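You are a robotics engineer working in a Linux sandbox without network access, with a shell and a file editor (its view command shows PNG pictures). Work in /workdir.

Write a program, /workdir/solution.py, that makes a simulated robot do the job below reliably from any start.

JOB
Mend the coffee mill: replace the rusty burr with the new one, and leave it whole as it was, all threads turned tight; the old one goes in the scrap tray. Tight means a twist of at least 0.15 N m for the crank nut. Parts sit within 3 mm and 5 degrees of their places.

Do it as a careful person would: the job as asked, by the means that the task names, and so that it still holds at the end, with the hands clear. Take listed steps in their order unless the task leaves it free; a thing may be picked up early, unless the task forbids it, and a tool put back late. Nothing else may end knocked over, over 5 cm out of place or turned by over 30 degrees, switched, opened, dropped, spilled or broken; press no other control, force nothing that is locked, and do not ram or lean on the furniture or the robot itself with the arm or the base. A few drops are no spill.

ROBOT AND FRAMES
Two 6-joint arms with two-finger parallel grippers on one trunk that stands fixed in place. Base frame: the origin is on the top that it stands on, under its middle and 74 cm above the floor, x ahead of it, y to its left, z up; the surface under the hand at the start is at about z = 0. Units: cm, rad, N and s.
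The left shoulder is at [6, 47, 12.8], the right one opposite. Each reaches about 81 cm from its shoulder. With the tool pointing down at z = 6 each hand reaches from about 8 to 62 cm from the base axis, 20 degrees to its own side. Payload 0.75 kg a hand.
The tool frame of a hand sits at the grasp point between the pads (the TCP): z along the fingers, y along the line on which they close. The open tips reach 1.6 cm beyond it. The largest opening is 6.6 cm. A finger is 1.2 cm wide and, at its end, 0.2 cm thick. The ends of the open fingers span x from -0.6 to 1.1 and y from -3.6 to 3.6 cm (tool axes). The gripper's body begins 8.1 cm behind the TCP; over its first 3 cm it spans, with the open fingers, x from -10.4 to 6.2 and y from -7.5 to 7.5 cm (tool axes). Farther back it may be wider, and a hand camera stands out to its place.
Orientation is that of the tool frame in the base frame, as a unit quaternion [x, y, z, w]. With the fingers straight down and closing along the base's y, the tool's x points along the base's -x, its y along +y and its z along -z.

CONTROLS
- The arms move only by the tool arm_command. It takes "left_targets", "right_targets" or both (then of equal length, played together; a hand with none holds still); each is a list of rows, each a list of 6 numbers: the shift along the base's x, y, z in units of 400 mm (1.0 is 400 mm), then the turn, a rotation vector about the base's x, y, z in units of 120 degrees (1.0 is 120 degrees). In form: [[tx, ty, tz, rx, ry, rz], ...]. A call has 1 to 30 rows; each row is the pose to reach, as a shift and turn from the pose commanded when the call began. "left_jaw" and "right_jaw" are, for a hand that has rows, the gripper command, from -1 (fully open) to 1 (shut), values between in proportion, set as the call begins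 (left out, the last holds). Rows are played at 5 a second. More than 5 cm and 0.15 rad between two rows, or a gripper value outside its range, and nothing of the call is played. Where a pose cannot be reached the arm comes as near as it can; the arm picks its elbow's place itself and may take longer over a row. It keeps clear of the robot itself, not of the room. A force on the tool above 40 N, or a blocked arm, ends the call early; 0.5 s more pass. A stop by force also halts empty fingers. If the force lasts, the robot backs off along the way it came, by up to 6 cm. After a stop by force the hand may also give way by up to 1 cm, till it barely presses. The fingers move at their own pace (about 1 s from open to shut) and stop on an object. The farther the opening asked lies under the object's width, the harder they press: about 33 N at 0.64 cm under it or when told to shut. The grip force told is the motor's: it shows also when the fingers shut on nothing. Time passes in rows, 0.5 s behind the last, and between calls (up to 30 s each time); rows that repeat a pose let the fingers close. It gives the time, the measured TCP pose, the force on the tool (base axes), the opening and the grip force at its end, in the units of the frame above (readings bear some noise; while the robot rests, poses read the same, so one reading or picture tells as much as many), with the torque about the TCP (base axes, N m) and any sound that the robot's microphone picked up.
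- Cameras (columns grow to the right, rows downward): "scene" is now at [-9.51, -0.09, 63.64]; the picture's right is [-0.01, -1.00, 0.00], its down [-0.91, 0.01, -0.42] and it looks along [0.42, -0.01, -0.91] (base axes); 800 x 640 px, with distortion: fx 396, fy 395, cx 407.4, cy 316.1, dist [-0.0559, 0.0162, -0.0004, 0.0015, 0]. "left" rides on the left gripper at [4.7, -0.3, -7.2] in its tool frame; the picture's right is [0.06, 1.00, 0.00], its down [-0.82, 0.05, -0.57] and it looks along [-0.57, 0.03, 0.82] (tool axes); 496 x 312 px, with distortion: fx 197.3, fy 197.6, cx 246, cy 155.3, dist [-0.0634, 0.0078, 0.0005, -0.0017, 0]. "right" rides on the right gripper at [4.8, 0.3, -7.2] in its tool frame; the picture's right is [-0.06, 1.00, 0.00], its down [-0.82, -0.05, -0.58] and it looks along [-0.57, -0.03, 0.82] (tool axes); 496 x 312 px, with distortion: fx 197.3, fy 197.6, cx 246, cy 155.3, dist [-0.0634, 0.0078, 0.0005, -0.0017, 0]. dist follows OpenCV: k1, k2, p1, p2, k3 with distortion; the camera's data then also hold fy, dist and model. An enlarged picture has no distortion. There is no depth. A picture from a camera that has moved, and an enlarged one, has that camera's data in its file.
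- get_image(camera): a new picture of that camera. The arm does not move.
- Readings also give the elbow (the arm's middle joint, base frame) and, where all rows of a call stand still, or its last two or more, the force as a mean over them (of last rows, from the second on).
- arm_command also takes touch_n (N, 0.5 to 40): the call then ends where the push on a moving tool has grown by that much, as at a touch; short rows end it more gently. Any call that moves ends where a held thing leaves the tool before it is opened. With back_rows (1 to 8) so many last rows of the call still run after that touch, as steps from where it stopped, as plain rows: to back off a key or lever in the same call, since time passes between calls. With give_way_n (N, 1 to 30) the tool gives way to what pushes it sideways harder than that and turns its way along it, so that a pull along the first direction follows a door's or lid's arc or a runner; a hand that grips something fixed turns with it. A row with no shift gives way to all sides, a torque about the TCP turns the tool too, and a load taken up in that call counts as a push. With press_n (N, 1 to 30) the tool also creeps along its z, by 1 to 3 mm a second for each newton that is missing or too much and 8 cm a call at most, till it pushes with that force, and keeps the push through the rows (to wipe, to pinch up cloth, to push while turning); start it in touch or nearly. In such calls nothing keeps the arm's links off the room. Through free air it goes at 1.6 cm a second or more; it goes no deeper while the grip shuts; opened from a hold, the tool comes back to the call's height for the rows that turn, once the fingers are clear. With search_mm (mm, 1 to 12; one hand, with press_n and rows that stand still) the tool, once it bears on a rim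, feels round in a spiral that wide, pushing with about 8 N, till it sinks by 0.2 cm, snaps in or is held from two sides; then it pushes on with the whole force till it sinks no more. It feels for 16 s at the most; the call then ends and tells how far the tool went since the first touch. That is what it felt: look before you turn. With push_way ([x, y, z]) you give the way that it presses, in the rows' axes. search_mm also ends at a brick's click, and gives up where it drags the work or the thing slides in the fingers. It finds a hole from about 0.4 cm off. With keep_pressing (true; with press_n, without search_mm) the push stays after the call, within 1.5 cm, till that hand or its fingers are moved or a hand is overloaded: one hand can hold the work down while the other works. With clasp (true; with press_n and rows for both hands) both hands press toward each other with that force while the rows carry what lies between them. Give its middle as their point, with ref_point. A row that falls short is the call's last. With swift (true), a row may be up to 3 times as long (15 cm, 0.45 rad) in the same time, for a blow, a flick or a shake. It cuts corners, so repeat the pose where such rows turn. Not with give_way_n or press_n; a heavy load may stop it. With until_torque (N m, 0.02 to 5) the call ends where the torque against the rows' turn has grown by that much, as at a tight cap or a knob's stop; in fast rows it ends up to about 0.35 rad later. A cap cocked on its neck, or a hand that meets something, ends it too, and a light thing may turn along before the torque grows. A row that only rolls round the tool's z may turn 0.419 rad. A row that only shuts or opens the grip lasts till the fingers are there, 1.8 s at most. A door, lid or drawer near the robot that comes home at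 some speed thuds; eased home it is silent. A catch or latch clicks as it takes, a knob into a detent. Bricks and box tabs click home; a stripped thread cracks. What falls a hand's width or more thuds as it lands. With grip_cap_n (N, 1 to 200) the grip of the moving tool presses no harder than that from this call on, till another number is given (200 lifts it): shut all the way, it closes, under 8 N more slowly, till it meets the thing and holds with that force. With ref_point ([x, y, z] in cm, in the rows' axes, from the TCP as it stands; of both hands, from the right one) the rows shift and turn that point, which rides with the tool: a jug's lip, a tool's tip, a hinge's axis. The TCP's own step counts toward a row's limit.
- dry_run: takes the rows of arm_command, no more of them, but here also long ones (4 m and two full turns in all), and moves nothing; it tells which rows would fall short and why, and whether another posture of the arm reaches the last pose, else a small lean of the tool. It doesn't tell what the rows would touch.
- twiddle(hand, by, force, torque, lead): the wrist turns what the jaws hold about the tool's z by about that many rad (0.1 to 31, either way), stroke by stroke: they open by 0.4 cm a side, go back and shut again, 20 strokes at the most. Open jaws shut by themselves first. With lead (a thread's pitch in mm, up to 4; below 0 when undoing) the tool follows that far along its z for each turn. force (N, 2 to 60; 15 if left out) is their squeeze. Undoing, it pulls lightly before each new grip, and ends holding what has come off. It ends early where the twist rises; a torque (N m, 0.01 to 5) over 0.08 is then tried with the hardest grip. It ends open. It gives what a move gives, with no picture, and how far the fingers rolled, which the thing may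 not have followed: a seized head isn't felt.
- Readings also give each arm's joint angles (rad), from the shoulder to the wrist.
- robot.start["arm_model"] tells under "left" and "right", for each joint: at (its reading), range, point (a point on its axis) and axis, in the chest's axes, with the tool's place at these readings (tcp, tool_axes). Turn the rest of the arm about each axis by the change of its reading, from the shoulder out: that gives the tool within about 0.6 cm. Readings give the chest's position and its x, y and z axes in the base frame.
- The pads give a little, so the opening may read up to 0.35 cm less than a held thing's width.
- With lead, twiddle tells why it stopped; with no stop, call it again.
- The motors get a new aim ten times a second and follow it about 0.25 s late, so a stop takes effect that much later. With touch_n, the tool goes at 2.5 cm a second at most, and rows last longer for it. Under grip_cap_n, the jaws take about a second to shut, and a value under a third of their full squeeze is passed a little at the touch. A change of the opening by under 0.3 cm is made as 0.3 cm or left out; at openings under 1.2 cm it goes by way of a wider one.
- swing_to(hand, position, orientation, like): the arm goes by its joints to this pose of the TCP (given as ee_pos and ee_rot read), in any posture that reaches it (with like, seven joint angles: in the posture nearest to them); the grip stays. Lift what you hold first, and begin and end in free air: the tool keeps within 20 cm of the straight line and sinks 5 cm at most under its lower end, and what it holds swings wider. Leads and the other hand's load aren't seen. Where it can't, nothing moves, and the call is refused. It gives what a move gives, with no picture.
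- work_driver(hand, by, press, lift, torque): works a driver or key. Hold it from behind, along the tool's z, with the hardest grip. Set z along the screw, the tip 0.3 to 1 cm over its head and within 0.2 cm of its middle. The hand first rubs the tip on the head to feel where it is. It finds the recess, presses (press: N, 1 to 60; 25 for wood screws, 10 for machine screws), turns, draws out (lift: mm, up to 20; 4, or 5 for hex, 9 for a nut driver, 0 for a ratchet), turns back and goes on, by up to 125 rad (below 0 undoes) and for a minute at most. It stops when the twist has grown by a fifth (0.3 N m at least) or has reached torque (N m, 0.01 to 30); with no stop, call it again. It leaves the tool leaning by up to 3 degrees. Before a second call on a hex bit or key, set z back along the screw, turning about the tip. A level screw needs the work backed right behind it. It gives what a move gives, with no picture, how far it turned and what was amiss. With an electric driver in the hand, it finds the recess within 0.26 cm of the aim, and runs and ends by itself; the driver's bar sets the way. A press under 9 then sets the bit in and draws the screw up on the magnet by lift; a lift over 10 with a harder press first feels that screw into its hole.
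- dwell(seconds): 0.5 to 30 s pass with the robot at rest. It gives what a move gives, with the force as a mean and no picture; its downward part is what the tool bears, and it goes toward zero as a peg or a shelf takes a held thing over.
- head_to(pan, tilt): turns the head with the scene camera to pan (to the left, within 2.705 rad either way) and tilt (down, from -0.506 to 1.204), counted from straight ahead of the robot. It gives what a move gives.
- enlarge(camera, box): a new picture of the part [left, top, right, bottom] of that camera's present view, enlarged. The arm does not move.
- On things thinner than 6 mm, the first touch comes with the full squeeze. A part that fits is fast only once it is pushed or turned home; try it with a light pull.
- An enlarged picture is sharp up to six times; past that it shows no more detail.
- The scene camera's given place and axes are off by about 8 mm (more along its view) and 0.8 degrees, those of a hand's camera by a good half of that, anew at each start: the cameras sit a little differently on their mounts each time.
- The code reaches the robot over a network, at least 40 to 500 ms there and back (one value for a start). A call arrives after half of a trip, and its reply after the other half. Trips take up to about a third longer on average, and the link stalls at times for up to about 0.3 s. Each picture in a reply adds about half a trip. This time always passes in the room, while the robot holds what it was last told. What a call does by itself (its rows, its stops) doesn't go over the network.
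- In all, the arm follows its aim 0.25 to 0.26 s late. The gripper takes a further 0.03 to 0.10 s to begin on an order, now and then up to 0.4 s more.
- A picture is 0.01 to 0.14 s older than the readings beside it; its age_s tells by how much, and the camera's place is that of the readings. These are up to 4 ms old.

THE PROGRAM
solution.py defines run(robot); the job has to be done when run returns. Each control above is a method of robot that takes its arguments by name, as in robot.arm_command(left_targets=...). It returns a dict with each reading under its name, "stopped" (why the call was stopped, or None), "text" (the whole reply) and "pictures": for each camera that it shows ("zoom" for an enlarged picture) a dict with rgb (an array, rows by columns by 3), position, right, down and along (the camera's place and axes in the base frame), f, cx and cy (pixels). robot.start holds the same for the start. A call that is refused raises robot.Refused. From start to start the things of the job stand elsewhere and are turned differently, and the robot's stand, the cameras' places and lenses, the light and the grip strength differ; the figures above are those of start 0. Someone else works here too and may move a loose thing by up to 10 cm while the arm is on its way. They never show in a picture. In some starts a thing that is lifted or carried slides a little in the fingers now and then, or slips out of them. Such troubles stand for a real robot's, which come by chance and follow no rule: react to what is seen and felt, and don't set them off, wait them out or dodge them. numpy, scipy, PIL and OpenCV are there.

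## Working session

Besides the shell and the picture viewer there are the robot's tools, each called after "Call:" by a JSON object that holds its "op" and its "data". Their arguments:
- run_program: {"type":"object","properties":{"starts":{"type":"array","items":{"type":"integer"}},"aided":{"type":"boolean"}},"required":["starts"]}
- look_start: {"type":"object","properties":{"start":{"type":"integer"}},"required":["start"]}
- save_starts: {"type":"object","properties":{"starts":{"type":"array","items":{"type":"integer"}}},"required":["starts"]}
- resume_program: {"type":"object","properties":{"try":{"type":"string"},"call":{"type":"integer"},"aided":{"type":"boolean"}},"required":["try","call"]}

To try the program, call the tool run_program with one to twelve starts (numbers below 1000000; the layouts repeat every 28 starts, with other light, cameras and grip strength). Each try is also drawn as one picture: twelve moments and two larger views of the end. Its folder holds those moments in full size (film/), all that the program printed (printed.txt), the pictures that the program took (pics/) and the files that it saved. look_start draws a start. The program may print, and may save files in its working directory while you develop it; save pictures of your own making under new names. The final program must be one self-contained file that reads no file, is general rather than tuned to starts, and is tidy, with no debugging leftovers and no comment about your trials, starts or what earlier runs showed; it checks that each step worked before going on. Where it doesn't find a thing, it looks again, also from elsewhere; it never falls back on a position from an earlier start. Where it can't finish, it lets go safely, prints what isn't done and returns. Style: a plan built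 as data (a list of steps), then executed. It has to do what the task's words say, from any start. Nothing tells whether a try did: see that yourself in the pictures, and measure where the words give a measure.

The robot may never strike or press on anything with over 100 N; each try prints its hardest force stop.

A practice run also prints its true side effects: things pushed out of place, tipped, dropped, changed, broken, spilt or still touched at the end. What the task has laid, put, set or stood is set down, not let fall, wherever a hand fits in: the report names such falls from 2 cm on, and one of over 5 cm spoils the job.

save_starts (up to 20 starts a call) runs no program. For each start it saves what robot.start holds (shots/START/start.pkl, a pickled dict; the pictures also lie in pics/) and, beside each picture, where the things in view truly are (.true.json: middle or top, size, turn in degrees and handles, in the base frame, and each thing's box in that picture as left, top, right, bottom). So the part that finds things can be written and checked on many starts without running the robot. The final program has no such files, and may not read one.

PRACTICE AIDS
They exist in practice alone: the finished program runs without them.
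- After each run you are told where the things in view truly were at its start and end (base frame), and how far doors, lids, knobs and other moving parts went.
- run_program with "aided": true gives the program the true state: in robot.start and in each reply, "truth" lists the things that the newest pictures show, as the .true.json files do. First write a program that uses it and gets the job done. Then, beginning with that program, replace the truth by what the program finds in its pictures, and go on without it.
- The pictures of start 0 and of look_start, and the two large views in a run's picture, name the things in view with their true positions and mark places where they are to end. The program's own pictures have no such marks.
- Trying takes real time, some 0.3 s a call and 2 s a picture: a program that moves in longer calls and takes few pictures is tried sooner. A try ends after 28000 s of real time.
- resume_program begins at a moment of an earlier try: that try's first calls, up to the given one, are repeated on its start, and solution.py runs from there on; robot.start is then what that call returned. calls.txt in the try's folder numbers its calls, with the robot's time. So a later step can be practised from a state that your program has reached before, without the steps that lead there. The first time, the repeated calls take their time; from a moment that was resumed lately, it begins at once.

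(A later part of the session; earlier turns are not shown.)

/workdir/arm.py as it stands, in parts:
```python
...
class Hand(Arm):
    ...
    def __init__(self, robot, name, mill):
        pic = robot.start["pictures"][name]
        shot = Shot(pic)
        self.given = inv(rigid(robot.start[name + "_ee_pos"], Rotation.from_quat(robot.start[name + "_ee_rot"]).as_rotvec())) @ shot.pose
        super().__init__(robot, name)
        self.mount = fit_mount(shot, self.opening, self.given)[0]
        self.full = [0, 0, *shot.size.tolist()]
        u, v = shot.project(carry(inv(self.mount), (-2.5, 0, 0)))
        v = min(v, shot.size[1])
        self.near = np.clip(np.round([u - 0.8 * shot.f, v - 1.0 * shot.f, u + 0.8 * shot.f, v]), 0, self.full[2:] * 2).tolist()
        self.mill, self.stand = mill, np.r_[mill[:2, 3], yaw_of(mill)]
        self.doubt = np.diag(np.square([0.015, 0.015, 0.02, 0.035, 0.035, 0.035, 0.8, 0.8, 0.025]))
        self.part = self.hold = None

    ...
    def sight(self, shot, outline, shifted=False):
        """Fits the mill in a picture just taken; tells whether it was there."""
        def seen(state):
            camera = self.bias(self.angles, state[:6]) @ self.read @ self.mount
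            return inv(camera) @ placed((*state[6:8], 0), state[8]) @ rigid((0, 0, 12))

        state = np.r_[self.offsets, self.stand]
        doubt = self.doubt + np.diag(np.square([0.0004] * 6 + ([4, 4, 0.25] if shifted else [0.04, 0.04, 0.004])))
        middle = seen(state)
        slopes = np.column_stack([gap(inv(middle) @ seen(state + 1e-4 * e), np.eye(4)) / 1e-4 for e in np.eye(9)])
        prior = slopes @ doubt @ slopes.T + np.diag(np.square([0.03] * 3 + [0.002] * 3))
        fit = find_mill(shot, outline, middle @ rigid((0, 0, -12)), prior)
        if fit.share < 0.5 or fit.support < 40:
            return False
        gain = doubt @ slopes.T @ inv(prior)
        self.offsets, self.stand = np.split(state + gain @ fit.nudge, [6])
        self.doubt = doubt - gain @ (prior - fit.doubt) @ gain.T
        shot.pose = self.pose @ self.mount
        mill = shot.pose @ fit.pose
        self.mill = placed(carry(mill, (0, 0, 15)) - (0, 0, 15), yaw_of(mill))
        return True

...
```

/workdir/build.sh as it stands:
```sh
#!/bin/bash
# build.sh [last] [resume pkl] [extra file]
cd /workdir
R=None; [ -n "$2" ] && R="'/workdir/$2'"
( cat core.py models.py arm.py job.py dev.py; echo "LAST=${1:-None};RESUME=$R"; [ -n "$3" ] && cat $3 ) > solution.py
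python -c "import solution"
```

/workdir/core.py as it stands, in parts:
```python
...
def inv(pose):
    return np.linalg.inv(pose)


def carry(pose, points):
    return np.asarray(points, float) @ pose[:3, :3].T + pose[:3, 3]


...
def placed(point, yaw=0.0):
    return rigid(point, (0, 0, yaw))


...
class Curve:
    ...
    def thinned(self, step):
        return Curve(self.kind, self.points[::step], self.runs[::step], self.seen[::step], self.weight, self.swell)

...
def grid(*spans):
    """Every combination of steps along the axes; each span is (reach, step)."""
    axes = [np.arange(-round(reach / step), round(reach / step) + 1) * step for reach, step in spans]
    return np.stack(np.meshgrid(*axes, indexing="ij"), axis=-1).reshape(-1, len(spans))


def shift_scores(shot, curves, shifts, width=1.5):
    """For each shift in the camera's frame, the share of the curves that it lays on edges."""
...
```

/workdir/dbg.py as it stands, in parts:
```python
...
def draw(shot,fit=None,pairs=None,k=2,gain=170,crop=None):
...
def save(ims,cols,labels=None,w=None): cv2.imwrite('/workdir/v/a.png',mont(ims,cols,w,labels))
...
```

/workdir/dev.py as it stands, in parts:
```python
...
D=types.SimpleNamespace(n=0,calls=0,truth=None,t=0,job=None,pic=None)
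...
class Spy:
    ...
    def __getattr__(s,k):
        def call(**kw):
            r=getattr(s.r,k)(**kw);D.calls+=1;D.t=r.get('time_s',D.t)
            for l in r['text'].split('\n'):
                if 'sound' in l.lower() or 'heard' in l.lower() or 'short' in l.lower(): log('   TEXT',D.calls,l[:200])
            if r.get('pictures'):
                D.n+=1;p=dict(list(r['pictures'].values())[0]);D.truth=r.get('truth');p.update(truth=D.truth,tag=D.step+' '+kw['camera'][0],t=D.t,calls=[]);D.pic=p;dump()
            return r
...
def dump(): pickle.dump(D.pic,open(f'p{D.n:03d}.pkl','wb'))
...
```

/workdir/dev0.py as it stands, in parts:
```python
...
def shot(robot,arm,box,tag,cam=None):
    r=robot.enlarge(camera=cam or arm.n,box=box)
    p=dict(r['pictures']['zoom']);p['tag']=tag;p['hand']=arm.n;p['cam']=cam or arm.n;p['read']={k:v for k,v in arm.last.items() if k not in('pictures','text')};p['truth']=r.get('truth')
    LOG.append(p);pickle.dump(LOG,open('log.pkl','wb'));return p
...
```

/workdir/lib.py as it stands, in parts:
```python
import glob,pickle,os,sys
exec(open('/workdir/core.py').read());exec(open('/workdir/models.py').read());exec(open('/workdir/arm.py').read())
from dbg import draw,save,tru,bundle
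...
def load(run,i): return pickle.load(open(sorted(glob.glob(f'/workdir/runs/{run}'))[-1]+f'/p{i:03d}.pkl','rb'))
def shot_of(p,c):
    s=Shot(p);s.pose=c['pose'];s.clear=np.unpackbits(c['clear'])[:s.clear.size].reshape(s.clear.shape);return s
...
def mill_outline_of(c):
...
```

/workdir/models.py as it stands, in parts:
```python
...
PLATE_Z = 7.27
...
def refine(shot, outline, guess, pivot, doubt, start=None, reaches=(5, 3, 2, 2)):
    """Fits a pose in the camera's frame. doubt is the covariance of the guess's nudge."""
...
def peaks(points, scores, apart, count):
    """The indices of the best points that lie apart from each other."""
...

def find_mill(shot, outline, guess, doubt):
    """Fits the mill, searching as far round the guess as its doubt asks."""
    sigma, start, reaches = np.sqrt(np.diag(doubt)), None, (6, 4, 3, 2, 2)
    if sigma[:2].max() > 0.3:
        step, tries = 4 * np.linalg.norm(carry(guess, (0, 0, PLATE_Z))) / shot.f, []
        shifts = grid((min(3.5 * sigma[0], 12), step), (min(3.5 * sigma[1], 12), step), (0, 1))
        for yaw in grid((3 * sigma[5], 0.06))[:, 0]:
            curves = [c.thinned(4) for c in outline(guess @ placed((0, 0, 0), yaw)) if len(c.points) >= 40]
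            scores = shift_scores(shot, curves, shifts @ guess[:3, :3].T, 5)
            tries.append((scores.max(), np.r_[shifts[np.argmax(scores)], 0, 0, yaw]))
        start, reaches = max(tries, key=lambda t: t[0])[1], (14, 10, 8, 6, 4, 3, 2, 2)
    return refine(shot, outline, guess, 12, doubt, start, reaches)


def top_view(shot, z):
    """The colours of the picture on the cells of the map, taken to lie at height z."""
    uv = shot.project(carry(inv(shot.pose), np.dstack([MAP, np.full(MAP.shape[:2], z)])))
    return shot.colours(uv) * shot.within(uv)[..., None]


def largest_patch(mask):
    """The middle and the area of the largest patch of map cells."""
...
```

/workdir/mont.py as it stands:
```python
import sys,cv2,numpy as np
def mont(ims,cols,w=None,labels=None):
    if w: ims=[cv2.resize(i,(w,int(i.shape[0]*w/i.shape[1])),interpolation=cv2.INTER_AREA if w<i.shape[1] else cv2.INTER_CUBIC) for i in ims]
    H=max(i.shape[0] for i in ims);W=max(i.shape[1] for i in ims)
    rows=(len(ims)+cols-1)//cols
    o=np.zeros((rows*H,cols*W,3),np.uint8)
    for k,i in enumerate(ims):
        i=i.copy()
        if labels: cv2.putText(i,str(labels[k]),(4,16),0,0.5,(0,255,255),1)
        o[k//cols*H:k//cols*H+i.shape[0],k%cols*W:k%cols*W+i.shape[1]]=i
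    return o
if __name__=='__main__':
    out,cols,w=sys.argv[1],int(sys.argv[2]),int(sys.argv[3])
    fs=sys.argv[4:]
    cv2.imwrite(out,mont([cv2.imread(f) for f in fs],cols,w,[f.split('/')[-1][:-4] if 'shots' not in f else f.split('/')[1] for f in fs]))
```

```bash
cd /workdir && cat layouts.txt | head -40; cat dbg.py; ls runs | tail -12; cat runs/019_start21/log.txt
```

```text
0 [-0.014, 1.138] [-9.51 -0.09 63.64] 396.0 197.3 (312, 496, 3)
     coffee mill [14.5, -5.0, 8.6] [13.2, 13.2, 17.1] 90.0 0 [0.0, 17.1]
     new burr [22.8, -38.3, 1.9] [3.8, 3.8, 3.0] 80.0 0 [0.4, 3.4]
     bean hopper [14.5, -5.0, 10.1] [8.8, 8.8, 5.6] 90.0 0 [7.3, 12.9]
     setting ring [14.5, -5.0, 14.0] [3.8, 3.8, 1.0] 90.0 0 [13.5, 14.5]
     mill crank [14.5, -2.8, 16.0] [6.9, 2.4, 3.1] 90.0 0 [14.5, 17.6]
     crank nut [14.5, -5.0, 16.7] [2.6, 2.6, 1.7] 90.0 0 [15.9, 17.6]
     rusty burr [14.5, -5.0, 8.8] [3.8, 3.8, 3.0] 90.0 0 [7.3, 10.3]
     scrap tray [25.3, 27.7, 1.3] [13.0, 13.0, 2.6] 75.0 0 [0.0, 2.6]
     spares tray [25.5, -38.5, 0.8] [13.0, 13.0, 1.6] 99.0 0 [0.0, 1.6]
1 [-0.209, 0.995] [-8.6  -1.56 64.64] 328.7 197.3 (312, 496, 3)
     coffee mill [14.5, -5.0, 8.6] [13.2, 13.2, 17.1] 90.0 0 [0.0, 17.1]
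     new burr [20.1, -49.4, 1.5] [3.8, 3.8, 3.0] -177.0 0 [0.0, 3.0]
     bean hopper [14.5, -5.0, 10.1] [8.8, 8.8, 5.6] 90.0 0 [7.3, 12.9]
     setting ring [14.5, -5.0, 14.0] [3.8, 3.8, 1.0] 90.0 0 [13.5, 14.5]
     mill crank [14.5, -2.8, 16.0] [6.9, 2.4, 3.1] 90.0 0 [14.5, 17.6]
     crank nut [14.5, -5.0, 16.7] [2.6, 2.6, 1.7] 90.0 0 [15.9, 17.6]
     rusty burr [14.5, -5.0, 8.8] [3.8, 3.8, 3.0] 90.0 0 [7.3, 10.3]
     scrap tray [30.0, 26.9, 1.3] [13.0, 13.0, 2.6] 94.0 0 [0.0, 2.6]
     spares tray [20.7, -34.4, 0.8] [13.0, 13.0, 1.6] 109.0 0 [0.0, 1.6]
2 [0.302, 1.051] [-9.16  2.13 64.22] 378.0 197.3 (312, 496, 3)
     coffee mill [19.5, 5.0, 8.6] [13.2, 13.2, 17.1] 90.0 0 [0.0, 17.1]
     new burr [37.1, -25.0, 1.9] [3.8, 3.8, 3.0] 11.0 0 [0.4, 3.4]
     bean hopper [19.5, 5.0, 10.1] [8.8, 8.8, 5.6] 90.0 0 [7.3, 12.9]
     setting ring [19.5, 5.0, 14.0] [3.8, 3.8, 1.0] 90.0 0 [13.5, 14.5]
     mill crank [19.5, 7.2, 16.0] [6.9, 2.4, 3.1] 90.0 0 [14.5, 17.6]
     crank nut [19.5, 5.0, 16.7] [2.6, 2.6, 1.7] 90.0 0 [15.9, 17.6]
     rusty burr [19.5, 5.0, 8.8] [3.8, 3.8, 3.0] 90.0 0 [7.3, 10.3]
     scrap tray [23.8, 38.8, 1.3] [13.0, 13.0, 2.6] 126.0 0 [0.0, 2.6]
     spares tray [33.5, -22.4, 0.8] [13.0, 13.0, 1.6] 87.0 0 [0.0, 1.6]
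3 [0.227, 1.098] [-9.38  1.54 63.89] 379.4 197.3 (312, 496, 3)
     coffee mill [19.5, 5.0, 8.6] [13.2, 13.2, 17.1] 90.0 0 [0.0, 17.1]
     new burr [36.1, -28.7, 1.5] [3.8, 3.8, 3.0] 145.0 0 [0.0, 3.0]
     bean hopper [19.5, 5.0, 10.1] [8.8, 8.8, 5.6] 90.0 0 [7.3, 12.9]
     setting ring [19.5, 5.0, 14.0] [3.8, 3.8, 1.0] 90.0 0 [13.5, 14.5]
     mill crank [19.5, 7.2, 16.0] [6.9, 2.4, 3.1] 90.0 0 [14.5, 17.6]
     crank nut [19.5, 5.0, 16.7] [2.6, 2.6, 1.7] 90.0 0 [15.9, 17.6]
     rusty burr [19.5, 5.0, 8.8] [3.8, 3.8, 3.0] 90.0 0 [7.3, 10.3]
     scrap tray [23.4, 38.1, 1.3] [13.0, 13.0, 2.6] 84.0 0 [0.0, 2.6]
     spares tray [20.8, -26.8, 0.8] [13.0, 13.0, 1.6] 74.0 0 [0.0, 1.6]
import cv2,numpy as np,pickle
from mont import mont
from scipy.spatial.transform import Rotation
np.set_printoptions(precision=2,suppress=True,linewidth=170)
def draw(shot,fit=None,pairs=None,k=2,gain=170,crop=None):
    im=np.clip(shot.rgb*shot.top*(gain/shot.top[1]),0,255).astype(np.uint8)[...,::-1]
    im=cv2.resize(im,None,fx=k,fy=k,interpolation=cv2.INTER_CUBIC)
    i=0
    allp=[]
    for s,c in (fit.pairs if fit else pairs or []):
        n=len(c.points)
        if s is shot:
            uv=c.pixels(s)[0]
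            for j in range(n):
                if not c.seen[j] or not np.all(np.abs(uv[j])<5000): continue
                col=(255,0,255) if fit is None else ((0,255,0) if fit.hits[i+j]>0.4 else (0,0,255))
                cv2.circle(im,tuple(np.int32(((uv[j]+.5)*k-.5)*8)),8,col,-1,cv2.LINE_AA,3)
                allp.append(uv[j])
        i+=n
    if crop:
        c=np.mean(allp,axis=0) if not hasattr(crop,'__len__') else np.array(crop[:2]); r=crop if not hasattr(crop,'__len__') else crop[2]
        im=cv2.getRectSubPix(im,(int(2*r*k),int(2*r*k)),(float(round(c[0]*k)),float(round(c[1]*k))))
    return im
def tool(read,h):
    T=np.eye(4);T[:3,:3]=Rotation.from_quat(read[h+'_ee_rot']).as_matrix();T[:3,3]=read[h+'_ee_pos'];return T
def save(ims,cols,labels=None,w=None): cv2.imwrite('/workdir/v/a.png',mont(ims,cols,w,labels))
def bundle(items,mdl,G,free,SP,X,its=4,reach0=(8,5,3,2),gs=0.3,verbose=True):
    """items: list; mdl(item,x,G)->pairs ; G dict of geometry"""
    from core import Fit
    G=dict(G);n=len(SP);m=len(free);SP=np.array(SP,float)
    for it in range(its):
        F=[Fit(lambda x:mdl(S,x,G),SP,x0,reaches=reach0 if it<2 else (3,2)) for S,x0 in zip(items,X)]
        X=[f.x for f in F];H=np.eye(m)/gs**2;b=np.zeros(m);g=np.array([G[k] for k in free])
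        for S,f in zip(items,F):
            nrm=np.concatenate([c.pixels(s)[1] for s,c in f.pairs]);tr=np.concatenate([np.full(len(c.points),c.weight) for s,c in f.pairs])
            def r(z): return np.sum((np.concatenate([c.pixels(s)[0] for s,c in mdl(S,z[:n],{**G,**dict(zip(free,z[n:]))})])-f.target)*nrm,1)
            z=np.r_[f.x,g];r0=r(z);J=np.column_stack([(r(z+1e-4*e)-r0)/1e-4 for e in np.eye(n+m)])
            w=tr*f.worth/(1+(r0/(2 if it<2 else .8))**2)**2/.5
            A=J.T@(w[:,None]*J);c=-J.T@(w*r0);A[:n,:n]+=np.diag(SP**-2.);c[:n]-=f.x/SP**2
            K=A[n:,:n]@np.linalg.inv(A[:n,:n]);H+=A[n:,n:]-K@A[:n,n:];b+=c[n:]-K@c[:n]
        if it<its-1:G.update(zip(free,g+np.linalg.solve(H,b)))
    if verbose: print({k:(round(float(G[k]),3),round(float(e),3)) for k,e in zip(free,np.sqrt(np.diag(np.linalg.inv(H))))},'share',np.mean([f.share for f in F]).round(2),'rms',np.mean([np.sqrt(np.average(f.miss**2,weights=f.hits+1e-9)) for f in F]).round(2))
    return G,F
def tru(p,name):
    for t in p['truth'] or []:
        if t['name']==name and 'centre' in t: return t
016_start0
016_start5
017_start0
018_start0
019_start0
019_start1
019_start11
019_start13
019_start2
019_start21
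019_start3
019_start9
STEP 0 survey new burr call=2 t=2 pics=0
  p1 mill r  sh=0.86 su=201 d=[ 0.01  0.82 -0.51 -0.78 -4.35 -2.08] at=[19.38  5.04  0.12] -1.0 TRUE [19.5, 5.0, 8.6] y90 t0 z0.0
  p2 mill r  sh=0.89 su=95 d=[-0.19  0.19  0.06  0.27  0.09  0.19] at=[19.05  5.11  0.01] -1.3 TRUE [19.5, 5.0, 8.6] y90 t0 z0.0
  p3 mill l FAIL sh=0.35 su=67 d=[-3.09 -0.92  0.9   3.27 -1.31 -0.08] at=[20.94  4.34  0.  ] 0.2 TRUE [19.5, 5.0, 8.6] y90 t0 z0.0
  p3 mill l SHIFTED sh=0.62 su=92 d=[ -2.64  -0.19   0.72  -3.3    1.54 -34.75] at=[19.41  5.65 -0.02] -33.2 TRUE [19.5, 5.0, 8.6] y90 t0 z0.0
  p4 mill l FAIL sh=0.43 su=100 d=[-0.02  0.07  0.01  0.01  0.3   0.8 ] at=[19.41  5.65 -0.02] -33.2 TRUE [19.5, 5.0, 8.6] y90 t0 z0.0
  p4 mill l SHIFTED sh=0.84 su=159 d=[-0.07  0.02  0.04 -0.18  0.85 33.78] at=[19.69  5.72  0.01] 0.2 TRUE [19.5, 5.0, 8.6] y90 t0 z0.0
  p5 mill l  sh=0.81 su=182 d=[ 0.24  0.11 -0.08 -0.19  0.22  0.03] at=[19.91  5.96 -0.02] 2.1 TRUE [19.5, 5.0, 8.6] y90 t0 z0.0
  p6 mill l  sh=0.86 su=186 d=[-0.25 -0.17 -0.05 -0.16  0.3   0.01] at=[19.65  5.98 -0.02] 2.4 TRUE [19.5, 5.0, 8.6] y90 t0 z0.0
  p7 see new burr sh=0.73 su=90 li=0.77 [ 28.73 -21.89   0.13] [ 0.  -0.1 -0. ] TRUE [26.7, -20.6, 1.9] y-50 t0 z0.4
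  p8 see new burr sh=0.78 su=85 li=0.85 [ 26.22 -20.18   0.11] [ 0.1  0.  -0. ] TRUE [26.7, -20.6, 1.9] y-50 t0 z0.4
  p9 see new burr sh=0.84 su=98 li=0.89 [ 26.17 -20.33   0.29] [ 0.4 -0.1  0. ] TRUE [26.7, -20.6, 1.9] y-50 t0 z0.4
END call=23 t=52 pics=9 [-0.04 -0.18  1.65 -3.29  0.92  2.51] [-0.96 -0.56  0.13  4.29  1.27 -0.53]
```

View /workdir/start0/pics/000_scene.png

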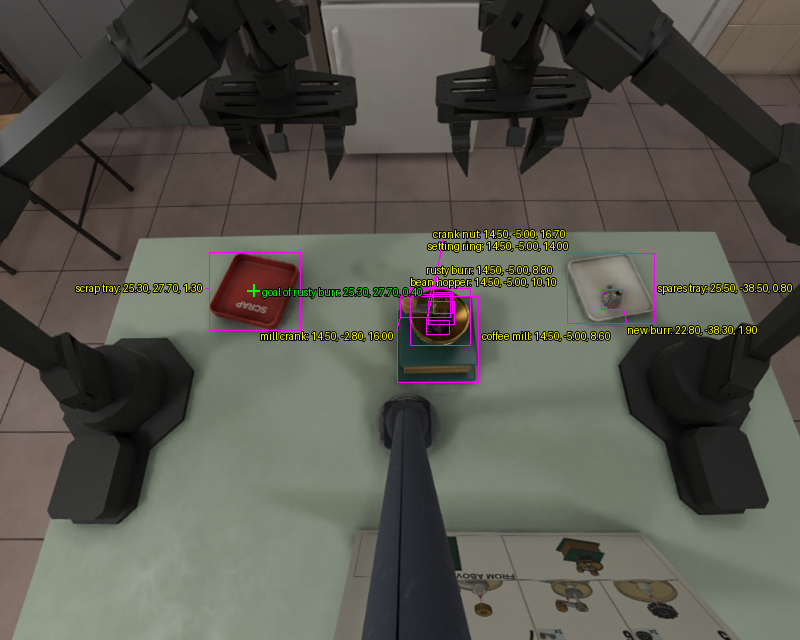

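```bash
cd /workdir && python - <<'E'
import re
s=open('models.py').read()
a=s.index('def find_mill(');b=s.index('def top_view(')
new='''def find_mill(shot, outline, guess, doubt):
    """Fits the mill, searching as far round the guess as its doubt asks."""
    plates = np.array([[1, 0, 0, 0, -7, 0], [0, 1, 0, 7, 0, 0], [0, 0, 0, 0, 0, 1]])
    spread = plates @ doubt @ plates.T
    sigma = np.sqrt(np.diag(spread))
    if sigma[:2].max() < 0.25:
        return refine(shot, outline, guess, 12, doubt, None, (6, 4, 3, 2, 2))
    step = 4 * np.linalg.norm(carry(guess, (0, 0, PLATE_Z))) / shot.f
    shifts = grid((min(3.5 * sigma[0], 12), step), (min(3.5 * sigma[1], 12), step), (0, 1))
    tries, scores = [], []
    for yaw in grid((min(3 * sigma[2], 0.75), 0.06))[:, 0]:
        curves = [c.thinned(4) for c in outline(guess @ placed((0, 0, 0), yaw)) if len(c.points) >= 40]
        scores.append(shift_scores(shot, curves, shifts @ guess[:3, :3].T, 5) + 1e-6)
        tries.append(shifts + (0, 0, yaw))
    tries = np.concatenate(tries)
    starts = tries[peaks(tries * (1, 1, 6), np.concatenate(scores), 0.7, 5)] @ inv(spread) @ plates @ doubt
    fits = [refine(shot, outline, guess, 12, doubt, start, (14, 10, 8, 6, 4, 3, 2, 2)) for start in starts]
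    return max(fits, key=lambda fit: fit.support * fit.share)


'''
open('models.py','w').write(s[:a]+new+s[b:])
E
cat > t14.py <<'E'
from lib import *
import time
for r in sorted(glob.glob('runs/019_start*')):
    for f in sorted(glob.glob(r+'/p[0-9]*.pkl')):
        p=pickle.load(open(f,'rb'))
        for c in p['calls'][:1]:
            if c['kind']=='mill' and np.sqrt(c['doubt'][0,0])>.25:
                t=time.time();s=shot_of(p,c);F=find_mill(s,mill_outline_of(c),c['guess'],c['doubt'])
                print(f[5:],f'{F.share:.2f} {F.support:.0f}',F.nudge*[1,1,1,57.3,57.3,57.3],np.sqrt(np.diag(c['doubt']))*[1,1,1,57.3,57.3,57.3],f'{time.time()-t:.1f}')
E
python t14.py; cat t12.py; python t12.py | tail -32
```

```text
019_start0/p001.pkl 0.79 161 [-0.97  0.89 -0.02  0.1   2.41  0.74] [1.59 1.45 1.11 2.45 2.01 2.64] 0.7
019_start0/p003.pkl 0.87 197 [-1.07 -0.38  0.33 -0.23  2.12 -2.87] [1.53 1.52 0.88 2.46 2.   2.64] 0.7
019_start1/p001.pkl 0.78 166 [-1.5   0.71  0.44 -1.76  0.06 -0.45] [1.61 1.45 1.11 2.45 2.   2.65] 0.7
019_start1/p003.pkl 0.56 129 [-0.34  1.48  0.08  2.93  0.5   3.  ] [1.52 1.52 0.87 2.45 2.01 2.64] 0.8
019_start11/p001.pkl 0.83 179 [-2.46 -0.27  0.25 -2.25 -0.29 -2.15] [1.57 1.47 1.07 2.41 2.07 2.63] 0.7
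019_start11/p003.pkl 0.88 172 [-2.22  1.6   0.35  1.92 -0.85 -0.19] [1.54 1.5  0.94 2.43 1.97 2.69] 0.8
019_start13/p001.pkl 0.81 187 [ 1.72 -0.19  0.22 -0.59 -1.01 -1.68] [1.59 1.45 1.1  2.46 2.01 2.63] 0.7
019_start13/p003.pkl 0.78 187 [ 0.05  0.78 -0.09  0.42  0.9   3.83] [1.54 1.52 0.88 2.46 2.   2.64] 0.8
019_start2/p001.pkl 0.81 188 [ 0.95  0.89 -0.44 -1.75 -1.46  0.82] [1.59 1.45 1.1  2.43 2.03 2.64] 0.7
019_start2/p003.pkl 0.82 187 [ 0.41  1.24  0.13  0.15 -2.01 -0.11] [1.54 1.52 0.91 2.44 2.01 2.65] 0.8
019_start21/p001.pkl 0.86 201 [ 0.01  0.82 -0.51 -0.78 -4.35 -2.08] [1.6  1.46 1.11 2.42 2.04 2.64] 0.7
019_start21/p003.pkl 0.86 192 [-2.67 -0.24  0.72 -3.22  2.76 -0.89] [1.54 1.52 0.91 2.43 2.02 2.65] 0.8
019_start3/p001.pkl 0.77 162 [-0.53 -0.63  0.45  1.46  3.16 -3.01] [1.6  1.44 1.11 2.43 2.02 2.64] 0.7
019_start3/p003.pkl 0.86 198 [ 0.27 -0.44  0.07  0.59 -1.7  -1.94] [1.53 1.52 0.89 2.44 2.02 2.64] 0.8
019_start9/p001.pkl 0.80 186 [-0.28  1.31  0.07  1.83 -4.42  0.3 ] [1.61 1.46 1.11 2.45 2.01 2.64] 0.7
019_start9/p003.pkl 0.84 195 [-1.25  0.4  -0.11  1.22  1.69  0.33] [1.53 1.52 0.88 2.45 2.01 2.64] 0.8
from lib import *
import json,time
ims=[]
for k in range(28):
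    st=pickle.load(open(f'shots/{k}/start.pkl','rb'));s=Shot(st['pictures']['scene']);T=json.load(open(f'shots/{k}/pics/000_scene.true.json'));T={'truth':T if isinstance(T,list) else T['things']}
    t0=time.time();m=mill_in_scene(s);t=tray_in_scene(s)
    print(k,None if m is None else np.r_[m[:2,3]-tru(T,'coffee mill')['centre'][:2],np.degrees(yaw_of(m))],None if t is None else t-tru(T,'scrap tray')['centre'][:2],round(time.time()-t0,1),end=' | ' if k%2==0 else '\n')
    b,u=bare_cells(s);ims.append(np.uint8(np.dstack([b*120+u*120,b*200,b*120]))[::-1,::-1])
save(ims,6)
0 [ 0.48 -0.15  0.05] [-0.55 -1.03] 0.7 | 1 [ 1.13 -1.07  0.17] [ 0.26 -1.57] 0.7
2 [-0.05 -1.54 -0.77] [-0.38 -1.92] 0.7 | 3 [ 0.17  0.33 -0.01] [-0.61 -0.37] 0.7
4 [0.74 1.74 0.05] [0.32 1.75] 0.8 | 5 [-1.32  0.32 -0.92] [-0.96  1.16] 0.7
6 [ 0.47 -0.7  -0.24] [ 1.11 -0.3 ] 0.7 | 7 [1.21 0.1  0.29] [ 0.53 -0.2 ] 0.8
8 [-0.42  0.57 -0.62] [0.44 1.21] 0.7 | 9 [ 0.99  0.33 -0.44] [1.26 0.59] 0.7
10 [ 0.53 -0.12 -0.46] [ 0.25 -0.07] 0.7 | 11 [ 1.91 -0.62 -0.32] [ 1.2 -1. ] 0.7
12 [0.34 0.21 0.09] [-0.86 -0.2 ] 0.7 | 13 [-0.62 -0.47 -0.68] [-0.36 -0.19] 0.8
14 [ 2.19 -0.67 -0.09] [ 1.59 -0.62] 0.7 | 15 [ 0.81 -0.99 -0.67] [ 1.06 -1.22] 0.7
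16 [ 0.5   0.05 -0.14] [-0.8 -1.2] 0.7 | 17 [-1.48 -0.42  0.75] [-2.84 -0.62] 0.7
18 [ 0.51 -0.25 -0.62] [ 0.29 -0.8 ] 0.7 | 19 [-1.58 -0.13 -0.34] [-1.95 -0.12] 0.7
20 [-0.56  1.05  0.54] [-1.31  1.24] 0.7 | 21 [ 1.44 -0.66  0.25] [ 0.82 -0.62] 0.8
22 [ 1.49  0.79 -0.16] [0.64 0.25] 0.8 | 23 [-0.62  1.13  1.11] [-1.7   0.94] 0.7
24 [0.44 1.54 1.32] [-0.73  1.79] 0.7 | 25 [ 0.93 -0.07 -0.11] [ 0.67 -0.61] 0.7
26 [ 0.98  0.56 -0.19] [0.12 0.24] 0.8 | 27 [-1.33  0.3  -0.82] [-1.4  0.5] 0.7
```

```bash
cd /workdir && grep p3 runs/019_start1/log.txt; cat > t15.py <<'E'
from lib import *
ims=[]
for r,i in (('019_start1',3),('019_start21',3),('019_start3',1)):
    p=load(r,i);c=p['calls'][0];s=shot_of(p,c);F=find_mill(s,mill_outline_of(c),c['guess'],c['doubt'])
    ims.append(draw(s,F,k=1));print(s.size,s.f)
save(ims,3,w=620)
E
python t15.py
```

```text
  p3 mill r  sh=0.84 su=161 d=[-0.84  1.72  0.2   0.62 -2.16  2.89] at=[14.56 -4.97  0.04] 0.7 TRUE [14.5, -5.0, 8.6] y90 t0 z0.0
[496 312] 285.5
[496 312] 285.4
[496 312] 173.0
```

View /workdir/v/a.png

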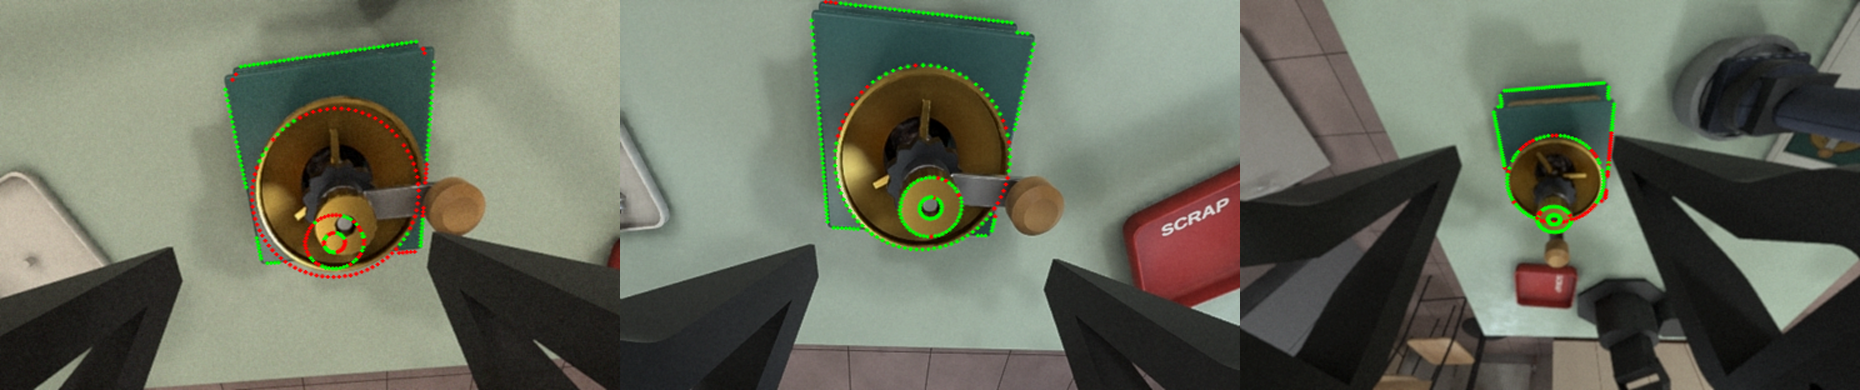

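```bash
cd /workdir && python - <<'E'
s=open('models.py').read()
a=s.index('def find_mill(');b=s.index('def top_view(')
new='''def find_mill(shot, outline, guess, doubt):
    """Fits the mill, searching as far round the guess as its doubt asks: first its plates, then its lean."""
    def best(starts, reaches):
        fits = [refine(shot, outline, guess, 12, doubt, start, reaches) for start in starts]
        return max(fits, key=lambda fit: fit.support * fit.share)

    plates = np.array([[1, 0, 0, 0, -7, 0], [0, 1, 0, 7, 0, 0], [0, 0, 0, 0, 0, 1]])
    spread = plates @ doubt @ plates.T
    sigma = np.sqrt(np.diag(spread))
    if sigma[:2].max() < 0.25:
        return best([None], (6, 4, 3, 2, 2))
    step = 4 * np.linalg.norm(carry(guess, (0, 0, PLATE_Z))) / shot.f
    shifts = grid((min(3.5 * sigma[0], 12), step), (min(3.5 * sigma[1], 12), step), (0, 1))
    tries, scores = [], []
    for yaw in grid((min(3 * sigma[2], 0.75), 0.06))[:, 0]:
        curves = [c.thinned(4) for c in outline(guess @ placed((0, 0, 0), yaw)) if len(c.points) >= 40]
        scores.append(shift_scores(shot, curves, shifts @ guess[:3, :3].T, 5) + 1e-6)
        tries.append(shifts + (0, 0, yaw))
    tries = np.concatenate(tries)
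    fit = best(tries[peaks(tries * (1, 1, 6), np.concatenate(scores), 0.7, 5)] @ inv(spread) @ plates @ doubt,
               (14, 10, 8, 6, 4, 3, 2, 2))
    if fit.share > 0.8 or doubt[3, 3] < 0.01 ** 2:
        return fit
    return best([fit.nudge + (7 * b, -7 * a, 0, a, b, 0) for a, b in grid((0.08, 0.04), (0.08, 0.04))], (10, 8, 6, 4, 3, 2, 2))


'''
open('models.py','w').write(s[:a]+new+s[b:])
s=open('arm.py').read()
s=s.replace("0.035, 0.8, 0.8, 0.025]))","0.035, 1.1, 1.1, 0.012]))").replace("fit.share < 0.5 or fit.support < 40","fit.share < 0.62 or fit.support < 40")
s=s.replace("[0.04, 0.04, 0.004]","[0.03, 0.03, 0.002]")
open('arm.py','w').write(s)
E
python t14.py | cut -c1-80; ./build.sh 15
```

```text
019_start0/p001.pkl 0.79 161 [-0.97  0.9  -0.01  0.08  2.42  0.73] [1.59 1.45 1.
019_start0/p003.pkl 0.87 197 [-1.07 -0.38  0.33 -0.23  2.12 -2.87] [1.53 1.52 0.
019_start1/p001.pkl 0.78 166 [-1.5   0.71  0.44 -1.76  0.06 -0.45] [1.61 1.45 1.
019_start1/p003.pkl 0.84 161 [-0.84  1.72  0.2   0.62 -2.16  2.89] [1.52 1.52 0.
019_start11/p001.pkl 0.83 179 [-2.46 -0.27  0.25 -2.25 -0.29 -2.15] [1.57 1.47 1
019_start11/p003.pkl 0.88 172 [-2.22  1.6   0.35  1.92 -0.85 -0.19] [1.54 1.5  0
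019_start13/p001.pkl 0.81 187 [ 1.72 -0.19  0.22 -0.59 -1.01 -1.68] [1.59 1.45 1
019_start13/p003.pkl 0.78 188 [ 0.05  0.78 -0.09  0.42  0.9   3.83] [1.54 1.52 0
019_start2/p001.pkl 0.81 188 [ 0.95  0.89 -0.44 -1.75 -1.46  0.82] [1.59 1.45 1.
019_start2/p003.pkl 0.82 187 [ 0.41  1.24  0.13  0.15 -2.01 -0.11] [1.54 1.52 0.
019_start21/p001.pkl 0.86 201 [ 0.01  0.82 -0.51 -0.78 -4.35 -2.08] [1.6  1.46 1
019_start21/p003.pkl 0.86 192 [-2.67 -0.24  0.72 -3.22  2.76 -0.89] [1.54 1.52 0
019_start3/p001.pkl 0.77 162 [-0.53 -0.63  0.45  1.46  3.16 -3.01] [1.6  1.44 1.
019_start3/p003.pkl 0.86 198 [ 0.27 -0.44  0.07  0.59 -1.7  -1.94] [1.53 1.52 0.
019_start9/p001.pkl 0.80 186 [-0.28  1.31  0.07  1.83 -4.42  0.3 ] [1.61 1.46 1.
019_start9/p003.pkl 0.84 195 [-1.25  0.4  -0.11  1.22  1.69  0.33] [1.53 1.52 0.
```

```bash
cd /workdir && python - <<'E'
s=open('dev.py').read()
s=s.replace("D.pic=p;dump()","D.pic=p\n                h=getattr(D.job,kw['camera'],None)\n                if h: p['hand']=dict(name=h.name,angles=h.angles,offsets=h.offsets,mount=h.mount,given=h.given,opening=h.opening,hold=h.hold,part=h.part and h.part.name,mill=h.mill,aim=h.aim)\n                dump()")
open('dev.py','w').write(s)
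E
./build.sh 15
```

```text
(no output)
```

Call:
{"op": "run_program", "data": {"starts": [0,2], "aided": true}}

```text
start 0: the program ran to its end; ended at 468 s after 247 calls; force stops 0; side effects: burr hopper is still touched; picture: runs/020_start0/film.png
truly, at the start (base frame, cm): coffee mill middle [14.5, -5.0, 8.6], turned 90.0 degrees; new burr middle [22.8, -38.3, 1.9], turned 80.0 degrees; bean hopper middle [14.5, -5.0, 10.1], turned 90.0 degrees; setting ring middle [14.5, -5.0, 14.0], turned 90.0 degrees; mill crank middle [14.5, -2.8, 16.0], turned 90.0 degrees; crank nut middle [14.5, -5.0, 16.7], turned 90.0 degrees; rusty burr middle [14.5, -5.0, 8.8], turned 90.0 degrees; scrap tray top [25.3, 27.7, 0.4], turned 75.0 degrees; scrap tray middle [25.3, 27.7, 1.3], turned 75.0 degrees; spares tray middle [25.5, -38.5, 0.8], turned 99.0 degrees
truly, at the end (base frame, cm): coffee mill middle [14.5, -5.0, 8.6], turned 90.0 degrees; new burr middle [14.5, -5.0, 8.8], turned 66.0 degrees; bean hopper middle [16.7, -5.0, 22.3], turned 90.0 degrees; spacer sleeve middle [8.1, -19.0, 0.9], turned 90.0 degrees; setting ring middle [21.3, -18.7, 0.5], turned 90.0 degrees; mill crank middle [31.1, -10.0, 1.5], turned -2.0 degrees; crank nut middle [14.3, -18.9, 0.9], turned 112.0 degrees; rusty burr middle [24.6, 26.8, 1.9], turned 90.0 degrees; scrap tray top [25.3, 27.7, 0.4], turned 75.0 degrees; scrap tray middle [25.3, 27.7, 1.3], turned 75.0 degrees; spares tray middle [25.5, -38.5, 0.8], turned 99.0 degrees; coffee mill leaflet middle [-24.7, -13.0, 13.3], turned 88.0 degrees
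install hopper: the mill is not where it was
install hopper: the mill is not where it was
install hopper: the mill is not where it was

start 2: the program ran to its end; ended at 494 s after 261 calls; force stops 0; side effects: burr hopper is still touched; picture: runs/020_start2/film.png
truly, at the start (base frame, cm): coffee mill middle [19.5, 5.0, 8.6], turned 90.0 degrees; new burr middle [37.1, -25.0, 1.9], turned 11.0 degrees; bean hopper middle [19.5, 5.0, 10.1], turned 90.0 degrees; setting ring middle [19.5, 5.0, 14.0], turned 90.0 degrees; mill crank middle [19.5, 7.2, 16.0], turned 90.0 degrees; crank nut middle [19.5, 5.0, 16.7], turned 90.0 degrees; rusty burr middle [19.5, 5.0, 8.8], turned 90.0 degrees; scrap tray top [23.8, 38.8, 0.4], turned 126.0 degrees; scrap tray middle [23.8, 38.8, 1.3], turned 126.0 degrees; spares tray middle [33.5, -22.4, 0.8], turned 87.0 degrees
truly, at the end (base frame, cm): coffee mill middle [19.5, 5.0, 8.6], turned 90.0 degrees; new burr middle [19.5, 5.0, 8.8], turned 23.0 degrees; bean hopper middle [19.5, 5.0, 19.2], turned 90.0 degrees; spacer sleeve middle [33.2, 13.6, 0.9], turned 90.0 degrees; setting ring middle [26.3, 19.3, 0.5], turned 89.0 degrees; mill crank middle [10.0, 18.9, 1.5], turned 180.0 degrees; crank nut middle [19.1, 19.1, 0.9], turned 146.0 degrees; rusty burr middle [22.7, 38.4, 1.9], turned 90.0 degrees; scrap tray top [23.8, 38.8, 0.4], turned 126.0 degrees; spares tray middle [33.5, -22.4, 0.8], turned 87.0 degrees; scrap tray middle [23.8, 38.8, 1.3], turned 126.0 degrees; coffee mill leaflet middle [-19.9, 11.2, 13.3], turned 86.0 degrees
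install new burr: the new burr does not go over the spindle
install hopper: the mill is not where it was
install hopper: the mill is not where it was
install hopper: the mill is not where it was
```

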